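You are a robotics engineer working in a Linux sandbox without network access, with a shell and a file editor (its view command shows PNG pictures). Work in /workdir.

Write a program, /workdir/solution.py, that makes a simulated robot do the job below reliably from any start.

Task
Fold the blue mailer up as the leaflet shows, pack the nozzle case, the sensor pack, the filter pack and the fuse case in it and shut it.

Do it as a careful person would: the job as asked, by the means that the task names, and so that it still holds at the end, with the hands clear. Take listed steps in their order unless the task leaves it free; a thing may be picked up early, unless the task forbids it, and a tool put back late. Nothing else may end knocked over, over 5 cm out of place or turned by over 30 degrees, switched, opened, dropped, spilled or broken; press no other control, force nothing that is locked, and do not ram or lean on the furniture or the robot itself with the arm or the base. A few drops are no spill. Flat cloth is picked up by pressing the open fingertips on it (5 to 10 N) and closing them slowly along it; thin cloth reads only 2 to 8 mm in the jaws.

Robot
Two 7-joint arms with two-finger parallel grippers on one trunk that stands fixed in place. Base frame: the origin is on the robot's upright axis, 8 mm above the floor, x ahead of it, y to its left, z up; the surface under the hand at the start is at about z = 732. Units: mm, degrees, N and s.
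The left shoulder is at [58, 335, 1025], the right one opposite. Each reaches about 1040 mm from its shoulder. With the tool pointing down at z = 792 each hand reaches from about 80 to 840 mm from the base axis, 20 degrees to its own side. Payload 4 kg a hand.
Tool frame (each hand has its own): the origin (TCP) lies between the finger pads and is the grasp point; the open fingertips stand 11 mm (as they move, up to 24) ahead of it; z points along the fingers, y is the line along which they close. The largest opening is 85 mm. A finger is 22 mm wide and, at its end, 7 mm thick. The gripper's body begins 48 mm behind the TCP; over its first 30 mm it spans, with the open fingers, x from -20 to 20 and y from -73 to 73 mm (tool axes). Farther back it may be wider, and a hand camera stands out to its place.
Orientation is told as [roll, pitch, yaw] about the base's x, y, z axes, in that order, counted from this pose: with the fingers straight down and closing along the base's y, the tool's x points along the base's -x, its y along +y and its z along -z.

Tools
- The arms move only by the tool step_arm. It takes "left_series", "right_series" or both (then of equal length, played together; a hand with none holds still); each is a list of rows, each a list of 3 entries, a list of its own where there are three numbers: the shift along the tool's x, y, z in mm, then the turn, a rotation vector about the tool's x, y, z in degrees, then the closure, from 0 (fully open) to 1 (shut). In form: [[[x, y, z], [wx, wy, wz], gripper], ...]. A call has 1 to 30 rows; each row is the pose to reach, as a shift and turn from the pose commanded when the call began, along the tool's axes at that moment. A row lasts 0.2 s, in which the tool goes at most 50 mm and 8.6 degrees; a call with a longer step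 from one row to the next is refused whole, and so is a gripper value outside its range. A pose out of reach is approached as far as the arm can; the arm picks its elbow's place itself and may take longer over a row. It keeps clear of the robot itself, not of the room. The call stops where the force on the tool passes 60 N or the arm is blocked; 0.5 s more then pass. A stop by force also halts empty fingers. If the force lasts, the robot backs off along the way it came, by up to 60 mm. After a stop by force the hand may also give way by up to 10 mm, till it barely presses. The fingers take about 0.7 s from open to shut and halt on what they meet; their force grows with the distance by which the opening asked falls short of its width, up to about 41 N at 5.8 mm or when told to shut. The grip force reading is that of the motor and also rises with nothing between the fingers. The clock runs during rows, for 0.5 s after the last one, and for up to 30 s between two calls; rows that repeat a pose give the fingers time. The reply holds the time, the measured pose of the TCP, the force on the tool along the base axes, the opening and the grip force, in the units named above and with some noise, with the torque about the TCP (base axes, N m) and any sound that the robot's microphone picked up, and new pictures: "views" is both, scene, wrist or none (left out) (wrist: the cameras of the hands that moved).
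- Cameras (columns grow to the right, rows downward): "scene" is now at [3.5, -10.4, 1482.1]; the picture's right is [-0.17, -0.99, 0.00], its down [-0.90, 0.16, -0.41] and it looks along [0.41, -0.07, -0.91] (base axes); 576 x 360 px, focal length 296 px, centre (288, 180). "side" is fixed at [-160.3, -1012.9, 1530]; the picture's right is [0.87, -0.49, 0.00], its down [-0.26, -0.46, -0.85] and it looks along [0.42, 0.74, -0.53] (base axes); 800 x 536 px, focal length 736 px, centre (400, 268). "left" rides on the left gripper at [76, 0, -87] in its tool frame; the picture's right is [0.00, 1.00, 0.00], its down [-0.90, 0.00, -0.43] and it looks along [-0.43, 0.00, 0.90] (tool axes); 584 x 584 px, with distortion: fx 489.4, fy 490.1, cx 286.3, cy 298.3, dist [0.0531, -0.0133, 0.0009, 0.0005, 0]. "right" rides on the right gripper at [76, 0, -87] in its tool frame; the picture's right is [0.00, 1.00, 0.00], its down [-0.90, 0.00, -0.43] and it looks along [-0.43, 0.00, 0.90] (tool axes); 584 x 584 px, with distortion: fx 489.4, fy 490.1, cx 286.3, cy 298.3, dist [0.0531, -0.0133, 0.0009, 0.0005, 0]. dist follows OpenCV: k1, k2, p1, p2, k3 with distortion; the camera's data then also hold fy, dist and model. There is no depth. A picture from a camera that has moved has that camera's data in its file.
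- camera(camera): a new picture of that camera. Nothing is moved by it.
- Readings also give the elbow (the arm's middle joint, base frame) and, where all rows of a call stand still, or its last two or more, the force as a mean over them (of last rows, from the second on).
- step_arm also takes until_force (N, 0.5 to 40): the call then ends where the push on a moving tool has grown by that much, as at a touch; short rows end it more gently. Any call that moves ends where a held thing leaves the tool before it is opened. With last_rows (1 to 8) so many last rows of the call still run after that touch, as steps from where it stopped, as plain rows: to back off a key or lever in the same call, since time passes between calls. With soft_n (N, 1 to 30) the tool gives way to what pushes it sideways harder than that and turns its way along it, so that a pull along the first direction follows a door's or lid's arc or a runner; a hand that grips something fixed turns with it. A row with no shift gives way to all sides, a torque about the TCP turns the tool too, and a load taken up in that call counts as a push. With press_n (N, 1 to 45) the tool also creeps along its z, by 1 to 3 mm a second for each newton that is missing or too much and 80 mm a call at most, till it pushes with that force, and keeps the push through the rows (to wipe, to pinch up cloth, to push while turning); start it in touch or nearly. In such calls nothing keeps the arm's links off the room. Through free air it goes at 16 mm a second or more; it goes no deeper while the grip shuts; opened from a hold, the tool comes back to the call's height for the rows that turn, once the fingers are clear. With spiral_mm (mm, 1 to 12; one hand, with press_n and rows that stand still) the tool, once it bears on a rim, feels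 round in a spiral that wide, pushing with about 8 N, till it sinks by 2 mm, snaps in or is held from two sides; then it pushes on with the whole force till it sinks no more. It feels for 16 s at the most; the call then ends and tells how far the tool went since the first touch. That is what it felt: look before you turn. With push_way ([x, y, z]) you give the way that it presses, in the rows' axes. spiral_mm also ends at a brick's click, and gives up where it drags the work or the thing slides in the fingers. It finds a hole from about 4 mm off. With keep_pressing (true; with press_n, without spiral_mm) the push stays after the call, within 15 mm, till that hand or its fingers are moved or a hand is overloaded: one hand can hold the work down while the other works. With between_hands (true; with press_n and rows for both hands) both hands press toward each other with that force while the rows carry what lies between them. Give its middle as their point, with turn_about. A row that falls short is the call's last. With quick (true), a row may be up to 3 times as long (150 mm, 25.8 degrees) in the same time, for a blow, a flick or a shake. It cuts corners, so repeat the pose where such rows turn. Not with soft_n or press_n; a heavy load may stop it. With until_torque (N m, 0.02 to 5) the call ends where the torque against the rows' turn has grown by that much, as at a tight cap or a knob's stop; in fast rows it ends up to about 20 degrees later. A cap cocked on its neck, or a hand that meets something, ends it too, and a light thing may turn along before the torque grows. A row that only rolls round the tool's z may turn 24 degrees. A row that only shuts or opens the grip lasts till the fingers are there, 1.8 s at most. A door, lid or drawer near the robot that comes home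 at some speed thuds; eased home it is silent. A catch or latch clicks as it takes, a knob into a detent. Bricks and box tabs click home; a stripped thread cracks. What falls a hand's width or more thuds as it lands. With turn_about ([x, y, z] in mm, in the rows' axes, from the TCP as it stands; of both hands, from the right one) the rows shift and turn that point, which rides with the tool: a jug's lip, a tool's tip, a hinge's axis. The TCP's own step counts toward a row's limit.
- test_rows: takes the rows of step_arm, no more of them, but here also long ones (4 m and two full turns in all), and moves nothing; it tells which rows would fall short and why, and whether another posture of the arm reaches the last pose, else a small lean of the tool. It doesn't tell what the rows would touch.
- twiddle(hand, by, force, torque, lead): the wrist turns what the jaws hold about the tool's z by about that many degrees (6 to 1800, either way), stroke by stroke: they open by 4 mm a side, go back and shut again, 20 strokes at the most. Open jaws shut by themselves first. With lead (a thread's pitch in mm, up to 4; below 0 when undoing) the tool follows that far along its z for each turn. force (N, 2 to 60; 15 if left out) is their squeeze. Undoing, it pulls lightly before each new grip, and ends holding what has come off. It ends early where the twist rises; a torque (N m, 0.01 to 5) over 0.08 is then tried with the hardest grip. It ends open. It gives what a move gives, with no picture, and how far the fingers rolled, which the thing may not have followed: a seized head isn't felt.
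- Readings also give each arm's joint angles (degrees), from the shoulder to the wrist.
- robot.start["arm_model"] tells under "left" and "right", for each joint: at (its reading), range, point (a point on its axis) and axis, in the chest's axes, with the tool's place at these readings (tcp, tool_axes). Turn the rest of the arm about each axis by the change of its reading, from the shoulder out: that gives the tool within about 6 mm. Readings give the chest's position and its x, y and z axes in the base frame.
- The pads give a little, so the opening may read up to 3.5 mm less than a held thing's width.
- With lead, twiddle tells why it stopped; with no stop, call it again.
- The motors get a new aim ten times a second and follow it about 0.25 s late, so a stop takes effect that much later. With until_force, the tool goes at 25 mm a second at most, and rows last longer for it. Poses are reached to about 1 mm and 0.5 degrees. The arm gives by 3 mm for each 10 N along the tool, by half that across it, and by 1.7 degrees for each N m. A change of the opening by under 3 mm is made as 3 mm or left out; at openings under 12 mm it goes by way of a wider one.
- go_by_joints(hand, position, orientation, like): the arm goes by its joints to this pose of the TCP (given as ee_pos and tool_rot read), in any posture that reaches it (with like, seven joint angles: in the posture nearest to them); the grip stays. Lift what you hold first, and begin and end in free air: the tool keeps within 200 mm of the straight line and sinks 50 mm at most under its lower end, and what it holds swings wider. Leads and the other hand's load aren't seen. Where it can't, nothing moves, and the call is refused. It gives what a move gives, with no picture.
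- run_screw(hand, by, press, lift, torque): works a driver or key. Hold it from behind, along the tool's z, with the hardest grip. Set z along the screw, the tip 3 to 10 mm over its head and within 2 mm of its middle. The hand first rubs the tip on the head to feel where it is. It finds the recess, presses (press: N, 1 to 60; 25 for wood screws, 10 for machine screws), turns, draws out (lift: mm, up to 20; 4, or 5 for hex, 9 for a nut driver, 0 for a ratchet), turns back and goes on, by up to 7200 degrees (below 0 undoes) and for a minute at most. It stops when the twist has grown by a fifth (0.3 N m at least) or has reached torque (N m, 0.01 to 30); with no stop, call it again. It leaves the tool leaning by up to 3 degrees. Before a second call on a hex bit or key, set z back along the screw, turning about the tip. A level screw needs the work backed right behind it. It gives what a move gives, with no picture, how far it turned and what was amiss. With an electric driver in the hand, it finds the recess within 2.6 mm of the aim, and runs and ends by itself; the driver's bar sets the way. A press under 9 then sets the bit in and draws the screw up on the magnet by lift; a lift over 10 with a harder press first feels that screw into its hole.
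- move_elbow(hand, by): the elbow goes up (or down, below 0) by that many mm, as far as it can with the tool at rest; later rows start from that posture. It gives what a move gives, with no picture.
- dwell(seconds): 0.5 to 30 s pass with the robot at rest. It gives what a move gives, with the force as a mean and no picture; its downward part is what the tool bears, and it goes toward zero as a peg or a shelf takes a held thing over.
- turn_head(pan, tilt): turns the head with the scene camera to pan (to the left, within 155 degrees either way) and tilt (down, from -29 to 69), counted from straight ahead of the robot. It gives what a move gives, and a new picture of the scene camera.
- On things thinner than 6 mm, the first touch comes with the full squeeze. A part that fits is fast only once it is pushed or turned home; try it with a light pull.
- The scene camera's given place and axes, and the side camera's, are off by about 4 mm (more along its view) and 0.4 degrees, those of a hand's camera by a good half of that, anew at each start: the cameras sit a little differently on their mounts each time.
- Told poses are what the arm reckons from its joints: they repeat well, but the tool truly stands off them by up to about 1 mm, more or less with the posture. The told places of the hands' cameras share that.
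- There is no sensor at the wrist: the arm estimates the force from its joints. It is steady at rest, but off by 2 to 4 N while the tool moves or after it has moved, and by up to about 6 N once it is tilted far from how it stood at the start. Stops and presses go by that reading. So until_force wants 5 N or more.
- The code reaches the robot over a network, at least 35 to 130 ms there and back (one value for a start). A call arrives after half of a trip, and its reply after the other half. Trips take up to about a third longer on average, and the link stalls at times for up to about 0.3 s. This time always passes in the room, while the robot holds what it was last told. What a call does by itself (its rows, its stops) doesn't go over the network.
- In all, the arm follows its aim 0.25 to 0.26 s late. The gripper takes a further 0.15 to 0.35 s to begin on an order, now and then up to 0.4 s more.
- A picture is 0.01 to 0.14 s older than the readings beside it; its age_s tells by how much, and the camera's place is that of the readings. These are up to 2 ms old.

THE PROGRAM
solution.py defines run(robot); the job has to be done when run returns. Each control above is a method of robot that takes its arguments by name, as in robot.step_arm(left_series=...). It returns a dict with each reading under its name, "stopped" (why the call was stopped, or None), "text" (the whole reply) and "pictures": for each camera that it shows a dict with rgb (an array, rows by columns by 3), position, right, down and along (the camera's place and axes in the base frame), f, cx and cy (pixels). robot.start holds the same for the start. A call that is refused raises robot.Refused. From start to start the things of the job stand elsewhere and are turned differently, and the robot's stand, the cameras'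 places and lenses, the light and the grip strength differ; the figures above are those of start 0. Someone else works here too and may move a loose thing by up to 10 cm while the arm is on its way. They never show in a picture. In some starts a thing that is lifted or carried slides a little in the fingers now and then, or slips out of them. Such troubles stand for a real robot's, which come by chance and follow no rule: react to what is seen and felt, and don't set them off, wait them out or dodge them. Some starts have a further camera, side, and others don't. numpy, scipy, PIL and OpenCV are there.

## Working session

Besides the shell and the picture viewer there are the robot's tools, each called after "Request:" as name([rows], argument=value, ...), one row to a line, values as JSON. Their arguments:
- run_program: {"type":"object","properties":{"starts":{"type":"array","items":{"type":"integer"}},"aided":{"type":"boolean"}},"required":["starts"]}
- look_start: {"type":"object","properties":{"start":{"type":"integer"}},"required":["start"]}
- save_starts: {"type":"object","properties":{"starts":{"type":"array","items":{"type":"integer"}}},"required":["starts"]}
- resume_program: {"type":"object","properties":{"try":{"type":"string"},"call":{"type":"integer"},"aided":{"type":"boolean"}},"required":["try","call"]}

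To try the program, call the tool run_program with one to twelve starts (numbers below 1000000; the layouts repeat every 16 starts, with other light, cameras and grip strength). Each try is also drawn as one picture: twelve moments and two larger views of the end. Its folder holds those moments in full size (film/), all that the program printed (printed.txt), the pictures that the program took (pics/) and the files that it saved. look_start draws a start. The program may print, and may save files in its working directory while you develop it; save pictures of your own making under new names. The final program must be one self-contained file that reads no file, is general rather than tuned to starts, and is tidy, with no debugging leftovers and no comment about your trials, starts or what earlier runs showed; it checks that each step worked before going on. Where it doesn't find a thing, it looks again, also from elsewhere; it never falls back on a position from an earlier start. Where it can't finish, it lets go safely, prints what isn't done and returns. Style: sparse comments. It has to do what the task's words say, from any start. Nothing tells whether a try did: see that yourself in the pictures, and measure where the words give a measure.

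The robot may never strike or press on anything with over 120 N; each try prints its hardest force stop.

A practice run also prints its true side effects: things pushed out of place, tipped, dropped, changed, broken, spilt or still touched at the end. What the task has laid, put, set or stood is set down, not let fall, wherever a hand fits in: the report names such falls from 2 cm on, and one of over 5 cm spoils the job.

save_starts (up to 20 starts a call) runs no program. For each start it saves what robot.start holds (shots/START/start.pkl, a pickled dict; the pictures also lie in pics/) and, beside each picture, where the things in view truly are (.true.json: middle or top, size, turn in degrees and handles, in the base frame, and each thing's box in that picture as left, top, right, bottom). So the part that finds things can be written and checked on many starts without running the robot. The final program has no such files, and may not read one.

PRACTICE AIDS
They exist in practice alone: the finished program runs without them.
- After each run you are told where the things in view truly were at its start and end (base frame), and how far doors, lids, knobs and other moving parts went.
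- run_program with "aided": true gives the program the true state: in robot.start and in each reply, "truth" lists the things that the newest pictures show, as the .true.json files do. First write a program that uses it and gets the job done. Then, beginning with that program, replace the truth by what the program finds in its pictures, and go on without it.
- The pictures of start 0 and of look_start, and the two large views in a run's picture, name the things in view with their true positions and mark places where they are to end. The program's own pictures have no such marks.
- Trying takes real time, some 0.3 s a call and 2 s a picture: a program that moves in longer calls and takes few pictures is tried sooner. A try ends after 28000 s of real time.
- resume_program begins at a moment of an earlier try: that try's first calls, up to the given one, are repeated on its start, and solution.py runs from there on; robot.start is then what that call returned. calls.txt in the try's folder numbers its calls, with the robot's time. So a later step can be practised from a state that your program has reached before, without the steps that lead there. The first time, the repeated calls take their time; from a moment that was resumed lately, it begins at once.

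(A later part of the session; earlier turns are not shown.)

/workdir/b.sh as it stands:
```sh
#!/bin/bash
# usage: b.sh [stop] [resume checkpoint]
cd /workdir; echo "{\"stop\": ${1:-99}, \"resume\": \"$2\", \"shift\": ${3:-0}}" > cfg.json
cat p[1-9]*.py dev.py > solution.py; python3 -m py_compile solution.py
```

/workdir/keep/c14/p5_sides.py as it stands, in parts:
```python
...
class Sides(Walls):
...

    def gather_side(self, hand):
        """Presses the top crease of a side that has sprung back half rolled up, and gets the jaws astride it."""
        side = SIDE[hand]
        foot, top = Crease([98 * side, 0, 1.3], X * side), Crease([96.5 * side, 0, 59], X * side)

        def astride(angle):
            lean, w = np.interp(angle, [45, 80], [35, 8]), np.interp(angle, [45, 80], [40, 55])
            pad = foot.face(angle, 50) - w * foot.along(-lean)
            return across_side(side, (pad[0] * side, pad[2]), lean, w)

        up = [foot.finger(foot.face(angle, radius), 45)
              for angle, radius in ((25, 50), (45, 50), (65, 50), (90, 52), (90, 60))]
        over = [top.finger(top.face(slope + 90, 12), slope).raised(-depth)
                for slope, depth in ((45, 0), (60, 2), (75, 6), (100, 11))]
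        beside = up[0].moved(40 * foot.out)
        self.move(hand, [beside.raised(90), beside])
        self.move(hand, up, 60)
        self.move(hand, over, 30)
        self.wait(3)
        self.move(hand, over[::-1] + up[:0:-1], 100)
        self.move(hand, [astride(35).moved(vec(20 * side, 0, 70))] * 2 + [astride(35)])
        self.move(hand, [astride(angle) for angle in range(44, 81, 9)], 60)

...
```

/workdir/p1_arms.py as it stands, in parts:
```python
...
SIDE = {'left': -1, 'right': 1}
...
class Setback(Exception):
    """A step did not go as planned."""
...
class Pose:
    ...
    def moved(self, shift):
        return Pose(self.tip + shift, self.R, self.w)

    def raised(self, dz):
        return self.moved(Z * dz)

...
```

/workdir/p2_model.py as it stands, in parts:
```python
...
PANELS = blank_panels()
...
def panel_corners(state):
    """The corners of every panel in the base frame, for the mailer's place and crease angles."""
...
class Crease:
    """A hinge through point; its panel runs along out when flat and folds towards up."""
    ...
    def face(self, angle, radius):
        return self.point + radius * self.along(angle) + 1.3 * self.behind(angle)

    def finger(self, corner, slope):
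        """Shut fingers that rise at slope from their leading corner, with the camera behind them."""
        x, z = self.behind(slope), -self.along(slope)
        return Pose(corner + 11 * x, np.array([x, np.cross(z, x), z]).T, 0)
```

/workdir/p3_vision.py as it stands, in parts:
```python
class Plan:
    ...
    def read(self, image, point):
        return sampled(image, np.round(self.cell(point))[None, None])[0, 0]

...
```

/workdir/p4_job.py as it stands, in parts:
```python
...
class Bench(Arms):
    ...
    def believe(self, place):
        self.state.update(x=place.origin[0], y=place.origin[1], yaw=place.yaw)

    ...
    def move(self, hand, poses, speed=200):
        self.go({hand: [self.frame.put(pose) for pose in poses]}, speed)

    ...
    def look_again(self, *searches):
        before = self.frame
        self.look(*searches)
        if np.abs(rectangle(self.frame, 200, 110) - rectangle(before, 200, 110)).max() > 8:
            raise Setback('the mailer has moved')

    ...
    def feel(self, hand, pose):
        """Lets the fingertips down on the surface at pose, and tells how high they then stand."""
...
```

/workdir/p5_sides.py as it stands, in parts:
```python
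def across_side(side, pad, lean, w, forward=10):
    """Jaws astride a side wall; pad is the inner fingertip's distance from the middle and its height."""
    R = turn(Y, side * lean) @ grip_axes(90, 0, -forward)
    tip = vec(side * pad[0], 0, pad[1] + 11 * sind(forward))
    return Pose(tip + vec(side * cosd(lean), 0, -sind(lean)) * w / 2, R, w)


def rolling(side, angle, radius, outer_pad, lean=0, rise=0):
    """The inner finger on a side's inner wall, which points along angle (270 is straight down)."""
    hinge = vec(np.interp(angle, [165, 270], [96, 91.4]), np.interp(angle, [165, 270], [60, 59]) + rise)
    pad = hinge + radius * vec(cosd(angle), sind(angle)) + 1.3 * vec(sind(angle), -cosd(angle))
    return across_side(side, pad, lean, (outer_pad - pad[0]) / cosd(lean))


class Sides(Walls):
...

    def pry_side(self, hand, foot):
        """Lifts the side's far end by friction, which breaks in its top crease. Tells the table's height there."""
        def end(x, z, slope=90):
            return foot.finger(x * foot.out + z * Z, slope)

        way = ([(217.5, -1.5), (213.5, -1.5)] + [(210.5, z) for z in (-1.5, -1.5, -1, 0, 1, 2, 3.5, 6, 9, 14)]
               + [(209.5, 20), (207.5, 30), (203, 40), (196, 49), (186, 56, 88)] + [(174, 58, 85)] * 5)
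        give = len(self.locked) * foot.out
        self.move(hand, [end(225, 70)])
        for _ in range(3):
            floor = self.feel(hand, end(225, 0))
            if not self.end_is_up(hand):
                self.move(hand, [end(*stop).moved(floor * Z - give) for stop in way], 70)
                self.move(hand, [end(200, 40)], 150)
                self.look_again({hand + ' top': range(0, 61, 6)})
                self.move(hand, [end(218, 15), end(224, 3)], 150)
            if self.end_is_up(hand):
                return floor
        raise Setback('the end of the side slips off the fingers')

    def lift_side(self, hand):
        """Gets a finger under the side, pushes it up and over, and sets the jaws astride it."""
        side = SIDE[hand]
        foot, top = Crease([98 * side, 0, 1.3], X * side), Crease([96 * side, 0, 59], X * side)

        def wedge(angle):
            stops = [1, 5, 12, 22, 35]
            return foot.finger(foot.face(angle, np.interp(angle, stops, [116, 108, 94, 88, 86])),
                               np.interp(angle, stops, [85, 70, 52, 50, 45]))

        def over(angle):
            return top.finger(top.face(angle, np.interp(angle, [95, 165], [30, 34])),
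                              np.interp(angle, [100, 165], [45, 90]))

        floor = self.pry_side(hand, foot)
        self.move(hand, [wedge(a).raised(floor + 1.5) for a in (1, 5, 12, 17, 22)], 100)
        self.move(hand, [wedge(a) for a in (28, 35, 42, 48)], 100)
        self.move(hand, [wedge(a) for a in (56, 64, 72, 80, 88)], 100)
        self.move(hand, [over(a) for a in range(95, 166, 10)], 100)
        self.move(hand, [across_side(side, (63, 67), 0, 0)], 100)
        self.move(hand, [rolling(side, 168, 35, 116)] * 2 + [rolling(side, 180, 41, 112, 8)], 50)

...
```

```bash
cd /workdir && cat p4_job.py p9_run.py; cat l7.sh; cat keep/exp_from.py; wc -l p[1-9]*.py
```

```text
HOME_POSTURE = [-35, 20, -25, 100, 10, 62, 0]
ROUGH_TABLE_HEIGHT = 735.
NEAR_REACH, FAR_REACH = 272, 700
# Heights of the fingertips: on a pack, carrying it over other packs, over the walls, and clear of the lid.
GRIP_HEIGHT, LOW_LANE, HIGH_LANE, CRUISE = 6, 30, 78, 230
BESIDE, CLEAR_OF_LID = 200, 4
OVERLOOK = Pose([0, -20, 110], grip_axes(-90), 85)
BLANK_MIDDLE = 55
# Where a hand looks for packs: how far ahead and aside, the bearing of its camera and its lean.
LOOKOUTS = ((540, 240, -90, -22), (400, 250, 90, 0), (560, 280, 90, 0), (540, 240, 90, -22), (460, 460, 90, 0))


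class Bench(Arms):
    """The arms at work on the mailer: what is known of it, and moves in its frame."""

    def __init__(self, robot):
        super().__init__(robot)
        self.state = {**dict.fromkeys(PANELS, 0.), 'x': 0., 'y': 0., 'z': ROUGH_TABLE_HEIGHT, 'yaw': 0.}
        self.casts, self.views, self.packs, self.folds = {}, {}, {}, {}
        self.locked, self.packed = set(), set()
        self.backdrop, self.lid_gap = np.False_, np.inf
        self.top = self.taken = self.goal = self.facing = self.front_hand = None

    @property
    def frame(self):
        return mailer_frame(self.state)

    def believe(self, place):
        self.state.update(x=place.origin[0], y=place.origin[1], yaw=place.yaw)

    def at(self, hand):
        return self.frame.get(self.aim[hand])

    def move(self, hand, poses, speed=200):
        self.go({hand: [self.frame.put(pose) for pose in poses]}, speed)

    def obstacles(self, but=None):
        raised = [corners for corners in panel_corners(self.state) if corners[:, 2].max() > self.state['z'] + 8]
        return raised + [pack.corners() for name, pack in self.packs.items() if name != but]

    def travel(self, hand, pose):
        """Goes straight to a pose, or over the top of the mailer where that is in the way."""
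        now, obstacles = self.aim[hand], self.obstacles()
        if all(clearance(now.towards(pose, t, hand), obstacles) > 2 for t in np.linspace(0.05, 1, 20)):
            self.go({hand: [pose]})
        else:
            self.go({hand: [end.raised(self.state['z'] + CRUISE - end.tip[2]) for end in (now, pose)] + [pose]})

    def view(self, camera):
        picture = self.robot.camera(camera=camera)['pictures'][camera]
        cast = self.casts.setdefault(camera, colour_cast(camera, picture['rgb']))
        hands = {hand: self.measured(hand) for hand in HANDS}
        self.views[camera] = View(camera, picture, cast, hands, np.False_ if camera in HANDS else self.backdrop)
        return self.views[camera]

    def look(self, *searches):
        """Finds the mailer anew. Each search names creases that may have changed, with angles to try."""
        views = [self.view(camera) for camera in ('scene', *HANDS)]
        found = [fitted(views, self.state, searches)]
        # The erected box looks much the same from behind.
        yaws = self.state['yaw'] + (np.arange(-75, 76, 5) if len(self.locked) == 2 else np.arange(-180, 180, 5))
        reshaped = [{**self.state, name: angle}
                    for choices in searches for name, angles in choices.items() for angle in angles[::4]]
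        for limit, guesses in ((0.02, [self.state]), (0.1, reshaped)):
            if min(misfit(views[0], state) for state in found) > limit:
                found += [fitted(views, best_place(views[0], guess, yaws), searches) for guess in guesses]
        self.state = max(found, key=lambda state: support(views, state) + 200 * (state is found[0]))

    def look_again(self, *searches):
        before = self.frame
        self.look(*searches)
        if np.abs(rectangle(self.frame, 200, 110) - rectangle(before, 200, 110)).max() > 8:
            raise Setback('the mailer has moved')

    def approach(self, hand, pose):
        """Comes to a pose above the work and makes sure that the mailer still lies there."""
        self.move(hand, [pose])
        if misfit(self.view('scene'), self.state) > 0.04:
            self.look_again()

    def packs_in(self, view, wanted=()):
        def possible(point):
            in_reach = min(stretch(hand, point) for hand in HANDS) < FAR_REACH + 150
            return ROOM.read(self.top & ~self.taken, point) and in_reach and not view.on_hand(point + 16 * Z)

        return find_packs(view, self.state, possible, wanted)

    def inspect(self, *searches):
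        """Looks the mailer and the table over with both hands out of the way."""
        self.stand_by()
        self.look(*searches)
        scene = self.views['scene']
        if misfit(scene, self.state) > 0.15:
            raise Setback('the mailer does not look as expected')
        for name, pack in self.packs_in(scene).items():
            known = self.packs.setdefault(name, pack)
            gone = sampled(scene.table, scene.project(known.at(0, 0, 16), self.state)[None, None])[0, 0]
            if gone and np.linalg.norm(pack.origin - known.origin) < 130:
                self.packs[name] = pack

    def go_home(self, hand):
        self.last = self.robot.go_by_joints(hand=hand, position=[400, -470 * SIDE[hand], 990], orientation=[0, 0, 180],
                                            like=HOME_POSTURE)
        self.aim[hand] = self.measured(hand, self.aim[hand].w)

    def station(self, hand):
        """Above the mailer on the hand's own side, with its camera looking at it."""
        side = SIDE[hand]
        middle = vec(np.clip(self.state['x'] - 10, 370, 560), np.clip(self.frame.at(0, BLANK_MIDDLE, 0)[1], -130, 130),
                     self.state['z'])
        return Pose(middle + vec(0, -160 * side, CRUISE), grip_axes(-80 * side, 0, -8 * side), 85)

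    def stand_by(self):
        """Takes the hands to their stations, and rights an arm whose wrist or elbow has swung over."""
        self.go({hand: [self.station(hand)] for hand in HANDS})
        for hand in HANDS:
            if np.abs(np.subtract(self.last[hand + '_joint angles'], HOME_POSTURE)[:6]).max() > 70:
                self.go({hand: [self.aim[hand].moved(vec(0, -250 * SIDE[hand], 20))]})
                self.go_home(hand)
                self.go({hand: [self.station(hand)]})
            self.settle(hand)

    def holds(self, hand):
        return self.last[hand + '_grip_width'] > self.aim[hand].w + 1.4

    def lower_pack(self, hand):
        aim = self.aim[hand]
        rows = [self.row(hand, aim.raised(z)) for z in np.linspace(0, self.state['z'] + GRIP_HEIGHT - aim.tip[2], 10)]
        self.last = self.robot.step_arm(**{hand + '_series': rows}, until_force=8)
        self.aim[hand], self.carrier = self.measured(hand, aim.w), None

    def withdraw(self):
        """Lets go of whatever the hands hold or press, and draws them up."""
        if self.carrier:
            self.lower_pack(self.carrier)
        for hand in sorted(HANDS, key=lambda hand: -self.aim[hand].tip[2]):
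            width = min(self.measured(hand).w + 16, 85) if self.holds(hand) else self.aim[hand].w
            for _ in range(3):
                free = self.measured(hand).opened(width)
                rise = np.clip(self.state['z'] + CRUISE - free.tip[2], 0, 110)
                with suppress(Setback, self.robot.Refused):
                    self.go({hand: [free] * 4 + [free.moved((Z - free.R[:, 2]) * rise / 2)]}, 80)
                    break

    def feel(self, hand, pose):
        """Lets the fingertips down on the surface at pose, and tells how high they then stand."""
        self.move(hand, [pose.raised(6)])
        for depth in (4, 7, 10):
            self.move(hand, [pose.raised(-depth)], 25)
            height = self.frame.local(self.measured(hand, pose.w).tip)[2]
            if height > pose.tip[2] - depth + 1.8:
                return height
        raise Setback('the fingers feel no surface')

    def press(self, poses, force):
        """Presses the fingertips of one or both hands down; the poses are those of the first touch."""
        self.go({hand: [self.frame.put(pose.raised(5))] for hand, pose in poses.items()})
        free = {hand: self.load(hand) for hand in poses}
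        depth = dict.fromkeys(poses, 0.4 * force)
        for _ in range(4):
            self.go({hand: [self.frame.put(pose.raised(-depth[hand]))] for hand, pose in poses.items()}, 30)
            missing = {hand: force + free[hand] - self.load(hand) for hand in poses}
            if max(missing.values()) < 4:
                return
            depth = {hand: depth[hand] + min(6, 0.4 * missing[hand]) for hand in poses}
        raise Setback('the fingers find nothing to press on')

    def hold(self, hand, pose, force=38, aside=0):
        self.approach(hand, pose.moved(vec(aside, 0, 80)))
        self.press({hand: pose}, force)
        self.look_again()


class Handling(Bench):
    """Finds, grips and carries the packs."""

    def sight(self, camera, name):
        seen = self.packs_in(self.view(camera), [name])
        self.packs.update(seen)
        return name in seen

    def hand_for(self, name):
        return 'left' if self.packs[name].origin[1] > 0 else 'right'

    def search(self, name, first='left'):
        """Looks for a pack round the mailer, in it and over both ends of the table."""
        self.stand_by()
        self.look()
        for hand in (first, OTHER[first]):
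            side, station = SIDE[hand], self.station(hand)
            outward = [Pose([x, -y * side, self.state['z'] + 270], grip_axes(bearing * side, lean), 85)
                       for x, y, bearing, lean in LOOKOUTS]
            inside = [self.frame.put(OVERLOOK)] if len(self.locked) == 2 else []
            for pose in [station] + inside + outward:
                self.travel(hand, pose)
                if self.sight(hand, name):
                    return self.travel(hand, station)
            self.travel(hand, station)
        if not self.sight('scene', name):
            raise Setback(f'the {name} is nowhere to be seen')

    def relocate(self, name, hand, near):
        self.travel(hand, near.raised(self.state['z'] + CRUISE - near.tip[2]).opened(85))
        if not self.sight(hand, name):
            self.search(name, hand)

    def grasp(self, name):
        """Open jaws round a pack, if they fit then as it is to be packed, and its width between them."""
        pack, hand, obstacles = self.packs[name], self.hand_for(name), self.obstacles(but=name)
        side, leaflet = SIDE[hand], np.minimum(ROOM.distances(self.taken), 50)
        away = pack.origin[:2] - SHOULDER * (1, -side)
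        reach = np.linalg.norm(away)
        lean = np.interp(reach, [NEAR_REACH - 135, NEAR_REACH, FAR_REACH, FAR_REACH + 135], [-27, 0, 0, 30])
        # The wrist cannot turn its camera through the bearing of its own shoulder.
        shoulder = np.degrees(np.arctan2(away[1] * side, -away[0])) % 360
        for lengthwise, gap in itertools.product((SPOTS[name][1], not SPOTS[name][1]), (16, 7)):
            turns = wrapped(-side * pack.yaw + 90 * lengthwise + 45, 180) - 45 + vec(0, -180, 180)
            width = pack.size[1 - lengthwise]
            poses = [Pose(pack.at(0, 0, GRIP_HEIGHT - CARD / 2), grip_axes(-side * b), min(width + gap, 85))
                     for b in turns if max(shoulder - 340, -205) < b < min(shoulder - 25, 140)]
            for pose in sorted(poses, key=lambda pose: -ROOM.read(leaflet, pose.tip + 80 * pose.R[:, 0])):
                pose = pose.turned(pose.tip, vec(away[1], -away[0], 0) / reach, lean)
                if min(clearance(pose.raised(z), obstacles) for z in (0, 50, 100)) > 2.5:
                    return pose, width
        return None

    def pull_clear(self, name):
        """Draws a hemmed-in pack away from its neighbours with a fingertip, but not towards the table's edge."""
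        pack, hand, obstacles = self.packs[name], self.hand_for(name), self.obstacles(but=name)
        away = (pack.origin - edge_points(obstacles)) * (1, 1, 0)
        away = (away / (np.linalg.norm(away, axis=1, keepdims=True) + 5) ** 5).sum(0)
        to_edge = ROOM.distances(~self.top)
        to_edge = np.minimum(to_edge, min(ROOM.read(to_edge, pack.origin) + 8, 60))
        away = max((40 * turn(Z, angle) @ away / np.linalg.norm(away) for angle in range(0, 360, 10)),
                   key=lambda way: way @ away / np.linalg.norm(away) + 5 * ROOM.read(to_edge, pack.origin + way))
        bearings = (90, 0, -90) if abs(pack.origin[1]) > 200 else (180, 90, 0, -90)
        touches = [Pose(pack.at(0, 0, pack.size[2]) + away / 8, grip_axes(b * SIDE[hand]), 0) for b in bearings]
        touch = max(touches, key=lambda pose: min(clearance(pose.raised(z), obstacles) for z in (0, 80)))
        self.relocate(name, hand, touch)
        if np.linalg.norm(self.packs[name].origin - pack.origin) > 6 or not clearance(touch, obstacles):
            return
        self.go({hand: [touch.raised(80), touch.raised(8)]}, 80)
        self.press({hand: self.frame.get(touch)}, 10)
        self.go({hand: [self.aim[hand].moved(away)]}, 30)
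        self.go({hand: [self.aim[hand].raised(90)]})
        self.packs[name] = Pack(pack.origin + 0.8 * away, pack.yaw, pack.size)
        self.go({hand: [self.aim[hand].opened(85)] * 4})
        self.look()
        self.sight(hand, name)

    def pick(self, name):
        """Comes down on a pack in stages, looking again at each, and grips it."""
        height, hand = 100, self.hand_for(name)
        for _ in range(10):
            if hand != self.hand_for(name):
                self.travel(hand, self.station(hand))
            before, hand, grasp = self.packs[name], self.hand_for(name), self.grasp(name)
            if grasp is None:
                self.pull_clear(name)
                height = 100
                continue
            wide, width = grasp
            if not height:
                break
            self.travel(hand, wide.raised(height).opened(85) if height == 100 else wide.raised(height))
            if not self.sight(hand, name):
                self.relocate(name, hand, wide)
            moved = np.linalg.norm(self.packs[name].origin - before.origin)
            height = 100 if moved > 25 else 0 if height < 100 and moved < 6 else 35
        else:
            raise Setback(f'the fingers cannot get at the {name}')
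        self.travel(hand, wide.raised(25))
        self.go({hand: [wide.raised(25)] * 2 + [wide]}, 80)
        self.go({hand: [wide.opened(width - 3)] * 4})
        if not self.holds(hand) or abs(self.measured(hand).w - width) > 3:
            raise Setback(f'the fingers have missed the {name}')
        self.packed.discard(name)
        self.carrier = hand
        return hand, self.aim[hand]

    def carry(self, name, poses, speed=150):
        hand, pack = self.carrier, self.packs[name]
        try:
            self.go({hand: poses}, speed)
        finally:
            self.packs[name] = Pack([*self.aim[hand].tip[:2], self.state['z']], pack.yaw, pack.size)
            if not self.holds(hand):
                self.carrier = None
        if not self.carrier:
            raise Setback(f'the {name} has slipped out of the fingers')
< truncated lines 293-323 >
....state, range(0, 360, 6))
            self.state = refined([view], rough, {'x': 20, 'y': 20, 'z': 12, 'yaw': 6})
            if misfit(view, self.state) < 0.06:
                break
        else:
            raise Setback('the flat mailer is not in sight')
        mailer = ndimage.binary_dilation(filled(view.card.shape, view.outlines(self.state)), iterations=5)
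        self.backdrop = ndimage.binary_dilation(view.card & ~mailer, iterations=3)
        self.calibrate(view)
        self.top, self.taken = table_map(view, self.state)
        self.packs = self.packs_in(view)
        self.inspect()
        for name in PACKS:
            if name not in self.packs:
                self.search(name)
        self.plan_places()

    def calibrate(self, scene):
        """Learns how the cameras sit from views of the blank, and the table's height by touch."""
        views, middle = [scene], np.clip(self.frame.at(0, BLANK_MIDDLE, 0), (400, -110, 0), (530, 110, 2000))
        for bearing, offset in ((-170, (-110, 120, 230)), (0, (60, 120, 230)), (90, (0, 140, 270))):
            self.go({hand: [Pose(middle + offset * vec(1, -side, 1), grip_axes(-bearing * side), 85)]
                     for hand, side in SIDE.items()})
            self.wait(0.5)
            views += [self.view(hand) for hand in HANDS]
        mounts = {(view.camera, i): (4 if i < 3 else 0.4) * (0.55 if view.camera in HANDS else 1)
                  for view in views for i in range(6)}
        loose, unfixed = {**mounts, 'x': 20, 'y': 20, 'yaw': 5}, dict.fromkeys(mounts, 0.)
        state = refined(views, {**self.state, **unfixed}, {**loose, 'z': 12})
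        if max(misfit(view, state) for view in views) > 0.04:
            raise Setback('the views of the blank disagree')
        self.state, heights = state, []
        for hand, pose in self.drag_poses(0).items():
            self.approach(hand, pose.raised(40))
            heights.append(self.feel(hand, pose) - CARD)
            self.approach(hand, pose.raised(40))
        self.state = refined(views, {**state, **unfixed, 'z': state['z'] + max(heights)}, loose)

    def plan_places(self):
        """Where the mailer is to lie: sideways on for its long walls, then with its lid to the back."""
        x, y = ROOM.grid[..., 0], ROOM.grid[..., 1]
        edge = x[self.top & (np.abs(y) < 10)].min()
        leaflet = x[self.taken & (np.abs(y) < 330) & (x > edge + 250)].min(initial=2000)
        yaw = 0 if abs(wrapped(self.state['yaw'])) < 90 else 180
        self.goal = Frame([max(min(460, leaflet - 255), edge + 125), -BLANK_MIDDLE * cosd(yaw), self.state['z']], yaw)
        self.facing = Frame([max(min(445, leaflet - 240), edge + 90), 0, self.state['z']], -90)
        self.front_hand = 'left' if yaw else 'right'

    def at_goal(self, place):
        shift = self.goal.origin - place.origin
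        return -14 < shift[0] < 32 and abs(shift[1]) < 35 and abs(wrapped(self.goal.yaw - place.yaw)) < 8

    def stroke(self, place, lost=0):
        """The blank's places along the next drag, away from the leaflet first; lost is the fingers' slip."""
        now, goal = (Frame(frame.at(0, BLANK_MIDDLE, 0), frame.yaw) for frame in (place, self.goal))
        if goal.origin[0] < now.origin[0] - 20:
            goal = Frame([goal.origin[0], *now.origin[1:]], now.yaw)
        elif abs(wrapped(goal.yaw - now.yaw)) > 50:
            goal = now.towards(goal, 0.5)
        length = np.linalg.norm(rectangle(goal, 130, 130) - rectangle(now, 130, 130), axis=1).mean()
        middles = [now.towards(goal, t) for t in np.linspace(0, 1 + lost / length + lost / 100, 9)]
        return [Frame(middle.at(0, -BLANK_MIDDLE, 0), middle.yaw) for middle in middles]

    def drag_poses(self, angle):
        middle = Frame(self.frame.at(0, BLANK_MIDDLE, 0), angle)
        return {hand: self.frame.get(middle.put(Pose([0, -92 * side, CARD], grip_axes(-70 * side), 85)))
                for hand, side in SIDE.items()}

    def drag_blank(self):
        places = self.stroke(self.frame, 10)
        poses = self.drag_poses((places[0].yaw - places[-1].yaw) / 2)
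        self.go({hand: [self.frame.put(pose.raised(40))] for hand, pose in poses.items()})
        self.approach('left', poses['left'].raised(40))
        self.press(poses, 15)
        self.go({hand: [place.put(self.at(hand)) for place in places[1:]] for hand in HANDS}, 30)
        self.go({hand: [self.aim[hand].raised(40)] for hand in HANDS}, 100)
        self.believe(self.stroke(self.frame)[-1])

    def lead_mailer(self):
        """Takes the mailer by its front wall and slides it to its place."""
        hand, start = self.front_hand, self.frame
        grip = Pose([0, -56.5, 28], grip_axes(90 - 90 * SIDE[hand]), 0)
        self.approach(hand, grip.opened(34).raised(70))
        self.move(hand, [grip.opened(w) for w in (34, 24, 18, 14, 10, 6, 0, 0, 0)], 100)
        if not self.holds(hand):
            raise Setback('the fingers have missed the front wall')
        self.go({hand: [start.towards(self.goal, t).put(grip.raised(0.5)) for t in np.linspace(0.1, 1, 10)]}, 80)
        self.believe(self.goal)
        self.move(hand, [grip.opened(34)] * 4 + [grip.opened(34).raised(80)], 100)

    def work_area(self):
        """The part of the table that the mailer and the hands folding it have yet to sweep over."""
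        places = [self.frame]
        while not self.at_goal(places[-1]):
            places += self.stroke(places[-1])
        places += [places[-1].towards(self.facing, t) for t in np.linspace(0, 1, 9)]
        flat = {**dict.fromkeys(PANELS, 0.), 'z': 0}
        return ROOM.cover([corners for place in places for corners in panel_corners(
            {**flat, 'x': place.origin[0], 'y': place.origin[1], 'yaw': place.yaw})])

    def set_aside(self, name, grip):
        """Sets the held pack down on the nearest free spot that is easy to reach."""
        hand, others = self.carrier, [self.packs[other].corners() for other in self.packs.keys() - {name}]
        margins = [ROOM.distances(self.work_area()) - 85, ROOM.distances(ROOM.cover(others)) - 75,
                   3 * (ROOM.distances(~self.top) - 60), ROOM.distances(self.taken) - 130,
                   170 - np.abs(stretch(hand, ROOM.grid) - 470), 230 - np.abs(ROOM.grid[..., 1] + 300 * SIDE[hand])]
        cost = np.linalg.norm(ROOM.grid - grip.tip[:2], axis=2) - 30 * np.minimum(margins, 0).sum(0)
        spot, bearing = ROOM.grid.reshape(-1, 2)[cost.argmin()], grip.angles(hand)[2]
        R = turn(Z, np.clip(bearing, -105, 105) - bearing) @ grip.R
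        down = Pose([*spot, self.state['z'] + GRIP_HEIGHT + 1], R, grip.w)
        self.carry(name, self.way_out(hand) + [down.raised(LOW_LANE - GRIP_HEIGHT), down], 100)
        self.carrier, free = None, down.opened(min(down.w + 18, 85))
        self.go({hand: [free] * 4 + [free.raised(25), down.raised(110).opened(85)]})
        self.sight(hand, name)

    def make_room(self):
        """Sets aside one pack that is in the way; false if there is none."""
        room = ROOM.distances(self.work_area())
        for name in sorted(self.packs.keys() - self.packed, key=lambda name: -abs(self.packs[name].origin[1])):
            if min(ROOM.read(room, corner) for corner in self.packs[name].corners()) < 32:
                hand, grip = self.pick(name)
                self.set_aside(name, grip)
                self.travel(hand, self.station(hand))
                return True
        return False

    def arrange(self):
        """Brings the mailer to its place with room round it, unless its lid already overhangs the front wall."""
        for _ in range(15):
            if len(self.locked) == 2 and (self.at_goal(self.frame) or self.state['lid'] > -5):
                return
            if not self.make_room():
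                if self.at_goal(self.frame):
                    return
                if self.state['front'] > 62:
                    self.lead_mailer()
                else:
                    self.drag_blank()
            self.inspect()
        raise Setback('the mailer does not come to its place')


class Walls(Setup):
    """Raises the long walls. The card springs back, so each crease is folded well past its angle."""

    def pry(self, hand, crease, length, squeeze, top):
        """Bears on the edge of a flat panel and lifts it by friction, till a finger fits under it."""
        def edge(inset, z):
            reach = np.sqrt(length ** 2 - z ** 2) - inset
            return crease.finger(crease.point * (1, 1, 0) + reach * crease.out + Z * z * (1 - inset / length), 90)

        self.move(hand, [edge(-7, 0).raised(70)])
        floor = self.feel(hand, edge(-7, 0))
        rises = [z for z in (-1.5, -1.5, -1, 0, 1, 2, 3.5, 6, 9, 14, 20, 27, 35, 45, 60, 80) if z < top] + [top] * 7
        way = [edge(0, -1.5), edge(squeeze / 2, -1.5)] + [edge(squeeze, z) for z in rises]
        self.move(hand, [pose.raised(floor) for pose in way], 100)
        self.move(hand, [edge(0, top * 0.7), edge(-10, 0).raised(top / 2), edge(-10, 3)], 150)

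    def next_fold(self, name, first, wanted):
        """How far to fold a crease, from how far it sprang back the last time."""
        if name in self.folds and self.state[name] > wanted - 30:
            self.folds[name] = min(self.folds[name] + (wanted - self.state[name]) / 0.65, 170)
        else:
            self.folds[name] = first
        return self.folds[name]

    def raise_front(self):
        hand, rest = self.front_hand, self.state['front']
        x = -35 * SIDE[hand]
        crease, fold = Crease([x, -56.5, 1.3], -Y), self.next_fold('front', 149, 85)

        def push(angle):
            slope = np.interp(angle, [15, 45, 70, 120], [90, 65, 62, 72])
            if angle > 62:
                return crease.finger(crease.face(angle, 45), slope)
            edge = crease.face(angle, np.interp(angle, [15, 45], [54, 57]))
            return crease.finger(edge - 13.5 * crease.along(slope), slope)

        self.hold(OTHER[hand], Pose([x, 25, 7.5], grip_axes(90, 0, 25), 85))
        if rest < 15:
            self.pry(hand, crease, 57, 10, 35)
        else:
            self.move(hand, [push(15).moved(vec(0, -12, 70))])
        self.move(hand, [push(15).moved(-9 * Y)] + [push(a) for a in (15, 15, 17, *np.arange(20, fold, 5), fold)], 80)
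        self.wait(5)
        self.move(hand, [push(a) for a in np.arange(fold - 10, 64, -15)] + [push(65).moved(vec(0, -30, 70))], 150)
        self.move(OTHER[hand], [self.at(OTHER[hand]).raised(90)])

    def front_is_up(self):
        self.inspect({'front': range(0, 110, 4)})
        return self.state['front'] > 78

    def raise_back(self):
        """The lid meets the holding hand on the way, which sets it back out of the way of later steps."""
        hand, rest = OTHER[self.front_hand], self.state['back']
        crease, fold = Crease([0, 56.5, 1.3], Y), self.next_fold('back', 158, 83)

        def wedge(angle):
            slope = np.interp(angle, [6, 20, 45], [80, 50, 45])
            return crease.finger(crease.face(angle, np.interp(angle, [6, 40, 75], [215, 213, 208]))
                                 - np.interp(angle, [6, 20], [14, 20]) * crease.along(slope), slope)

        def push(angle):
            return crease.finger(crease.face(angle, 52), 45)

        self.hold(OTHER[hand], Pose([0, -9, 7], grip_axes(-90, 0, -22), 85))
        if rest < 40:
            if rest < 8:
                self.pry(hand, crease, 217, 6, 105)
            else:
                self.move(hand, [wedge(6).moved(vec(0, 20, 150)), wedge(6).moved(20 * Y)])
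            self.move(hand, [wedge(a) for a in range(6, 79, 4)], 150)
        else:
            self.move(hand, [push(40).moved(vec(0, 200, 130)), push(40).moved(vec(0, 90, 10)), push(40)])
        self.move(hand, [push(78)], 100)
        self.move(hand, [push(a) for a in (*np.arange(80, fold, 5), fold)], 80)
        self.wait(5)
        self.move(hand, [push(a) for a in np.arange(fold - 20, 64, -15)]
                  + [push(65).moved(vec(0, 70, 30)), push(65).moved(vec(0, 170, 130))], 150)
        self.move(OTHER[hand], [self.at(OTHER[hand]).raised(100)])

    def back_is_up(self):
        self.inspect({'back': range(0, 100, 6), 'lid': range(-42, 13, 6)}, *({ear: range(-54, 1, 6)} for ear in EARS))
        if self.state['back'] > 75:
            self.goal = self.facing
        return self.goal.yaw == self.facing.yaw


class Job(Packing):
    def steps(self):
        """Each step: what it is for, its moves, and the check that tells whether they worked."""
        def each(text, act, check, things):
            return [(text.format(thing), partial(act, thing), partial(check, thing)) for thing in things]

        return [('find the mailer and the packs', self.survey, lambda: self.goal is not None),
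                ('raise the front wall', self.raise_front, self.front_is_up),
                ('raise the back wall', self.raise_back, self.back_is_up),
                *each('turn the {} ears in', self.fold_ears, self.ears_are_in, HANDS),
                *each('lock the {} side', self.fold_side, self.side_is_locked, HANDS),
                *each('bend the {} wing', self.bend_wing, self.wing_is_bent, HANDS),
                ('bend the flap', self.bend_flap, self.flap_is_bent),
                *each('pack the {}', self.pack, self.is_packed, PACKS),
                ('shut the lid', self.shut, self.is_shut)]

    def guarded(self, action):
        try:
            return action()
        except (Setback, self.robot.Refused, ValueError, cv2.error) as trouble:
            print('Setback:', trouble)
            self.withdraw()
            return False

    def attempt(self, act, check):
        def arranged_act():
            if self.goal:
                self.arrange()
            act()

        for _ in range(8):
            self.guarded(arranged_act)
            if self.guarded(check):
                return True
        return False


def run(robot):
    job = Job(robot)
    steps = job.steps()
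    for i, (_, act, check) in enumerate(steps):
        if not job.attempt(act, check):
            job.withdraw()
            print('Not done:', ', '.join(what for what, _, _ in steps[i:]))
            return
    print('The mailer is folded, packed and shut.')
#!/bin/bash
# usage: l7.sh run from count [other side's letter]
grep -v "joints\|stand_by\|withdraw" runs/$1*/log.txt | sed -E "s/ (${4:-L}[a-z]+|lid|flap)=-?[0-9]+(\/-?[0-9]+)?//g; s/ M-?[0-9]+,-?[0-9]+ y-?[0-9]+//" | cut -c1-170 | tail -n +${2:-1} | head -${3:-50}
for h in HANDS: s.aim[h]=s.measured(h,85)
st=s.steps(); k=CFG['shift']
if k==9: s.state['flap']=50
ok=s.guarded(st[k][2]); print('check',ok)
for i in range(k+bool(ok),min(CFG['stop'],len(st))):
    log('== STEP',i)
    if not s.attempt(st[i][1],st[i][2]): print('FAILED',st[i][0]); break
  177 p1_arms.py
  125 p2_model.py
  348 p3_vision.py
  548 p4_job.py
  195 p5_sides.py
  147 p6_lid.py
  181 p7_packing.py
   48 p9_run.py
 1769 total
```

```bash
cd /workdir && mkdir -p keep/c15x && cp p[1-9]*.py keep/c15x/ && rm -f SPOIL exp.py && cp keep/c14/p5_sides.py p5_sides.py && python3 - <<'E'
s=open('p5_sides.py').read()
a=s.index("    def lift_side(self, hand):"); b=s.index("    def gather_side(self, hand):")
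new='''    def pry_side(self, hand, foot):
        """Lifts the side's far end by friction, which breaks in its top crease. Tells the table's height there."""
        def end(x, z, slope=90):
            return foot.finger(x * foot.out + z * Z, slope)

        way = ([(217.5, -1.5), (213.5, -1.5)] + [(210.5, z) for z in (-1.5, -1.5, -1, 0, 1, 2, 3.5, 6, 9, 14)]
               + [(209.5, 20), (207.5, 30), (203, 40), (196, 49), (186, 56, 88)] + [(174, 58, 85)] * 5)
        held, give = self.frame, len(self.locked) * foot.out
        self.move(hand, [end(225, 70)])
        for _ in range(3):
            floor = self.feel(hand, end(225, 0))
            self.move(hand, [end(*stop).moved(floor * Z - give) for stop in way], 70)
            self.move(hand, [end(200, 40)], 150)
            self.look_again({hand + ' top': range(0, 61, 6)})
            self.believe(held)
            self.move(hand, [end(218, 15), end(224, 3)], 150)
            if dict(zip(PANELS, panel_corners(self.state)))[hand + ' inner'][:, 2].max() > self.state['z'] + 10:
                return floor
        raise Setback('the end of the side slips off the fingers')

    def lift_side(self, hand):
        """Gets a finger under the side, pushes it up and over, and sets the jaws astride it."""
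        side = SIDE[hand]
        foot, top = Crease([98 * side, 0, 1.3], X * side), Crease([96 * side, 0, 59], X * side)

        def wedge(angle):
            stops = [1, 5, 12, 22, 35]
            return foot.finger(foot.face(angle, np.interp(angle, stops, [116, 108, 94, 88, 86])),
                               np.interp(angle, stops, [85, 70, 52, 50, 45]))

        def over(angle):
            return top.finger(top.face(angle, np.interp(angle, [95, 165], [30, 34])),
                              np.interp(angle, [100, 165], [45, 90]))

        floor = self.pry_side(hand, foot)
        self.move(hand, [wedge(a).raised(floor + 1.5) for a in (1, 5, 12, 17, 22)], 100)
        self.move(hand, [wedge(a) for a in (28, 35, 42, 48)], 100)
        self.move(hand, [wedge(a) for a in (56, 64, 72, 80, 88)], 100)
        self.move(hand, [over(a) for a in range(95, 166, 10)], 100)
        self.move(hand, [across_side(side, (63, 67), 0, 0)], 100)
        self.move(hand, [rolling(side, 168, 35, 116)] * 2 + [rolling(side, 180, 41, 112, 8)], 50)

'''
open('p5_sides.py','w').write(s[:a]+new+s[b:])
E
grep -n "class Crease" -A22 p2_model.py p1_arms.py | head -40; python3 lint.py | grep -v "unused local"; ./b.sh 7; grep -h -B1 -A1 "LOOK" runs/133*/log.txt | grep -A1 "pry_side" | grep LOOK | sed -E 's/ (lid|flap|front|back|[LR][fb]e)=-?[0-9]+\/-?[0-9]+//g' | cut -c1-150
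```

```text
p2_model.py:107:class Crease:
p2_model.py-108-    """A hinge through point; its panel runs along out when flat and folds towards up."""
p2_model.py-109-
p2_model.py-110-    def __init__(self, point, out, up=Z):
p2_model.py-111-        self.point, self.out, self.up = np.array(point, float), out, up
p2_model.py-112-
p2_model.py-113-    def along(self, angle):
p2_model.py-114-        return cosd(angle) * self.out + sind(angle) * self.up
p2_model.py-115-
p2_model.py-116-    def behind(self, angle):
p2_model.py-117-        return self.along(angle - 90)
p2_model.py-118-
p2_model.py-119-    def face(self, angle, radius):
p2_model.py-120-        return self.point + radius * self.along(angle) + 1.3 * self.behind(angle)
p2_model.py-121-
p2_model.py-122-    def finger(self, corner, slope):
p2_model.py-123-        """Shut fingers that rise at slope from their leading corner, with the camera behind them."""
p2_model.py-124-        x, z = self.behind(slope), -self.along(slope)
p2_model.py-125-        return Pose(corner + 11 * x, np.array([x, np.cross(z, x), z]).T, 0)
unused globals set()
undefined self. set()
unused attrs set()
long 0 lines 1752
  LOOK 190 435.7,-4.0,741.1 -90.6 err -3.0,0.3,0.5 -0.4 mis 0.001,0.012,0.018 Lt=12/13 Li=0/2 0.4s
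  LOOK 213 441.8,2.2,732.7 -90.6 err 0.2,0.2,-0.1 -0.4 mis 0.001,16.200,0.021 Lo=0/4 Lt=52/33 Li=0/8 0.3s
  LOOK 217 462.6,-1.0,747.2 -89.5 err -2.0,0.4,-0.6 -0.5 mis 0.001,0.004,0.018 Lt=12/12 Li=0/2 0.3s
  LOOK 250 445.2,-0.4,747.7 -89.6 err -0.4,0.8,-0.1 -0.4 mis 0.001,0.003,0.024 0.2s
  LOOK 258 444.8,0.1,747.7 -89.2 err 0.1,0.2,-0.1 -0.8 mis 0.004,1.000,0.024 Lo=0/6 Lt=54/33 Li=0/6 0.2s
  LOOK 219 444.1,1.8,733.7 -89.6 err 0.8,0.9,-1.1 -0.4 mis 0.001,10.616,0.016 Lo=0/6 Lt=54/31 Li=0/8 0.3s
  LOOK 204 465.7,-2.7,730.9 -89.4 err -3.7,0.3,-0.3 -0.6 mis 0.001,0.006,0.016 Lt=19/18 Li=0/2 0.4s
```

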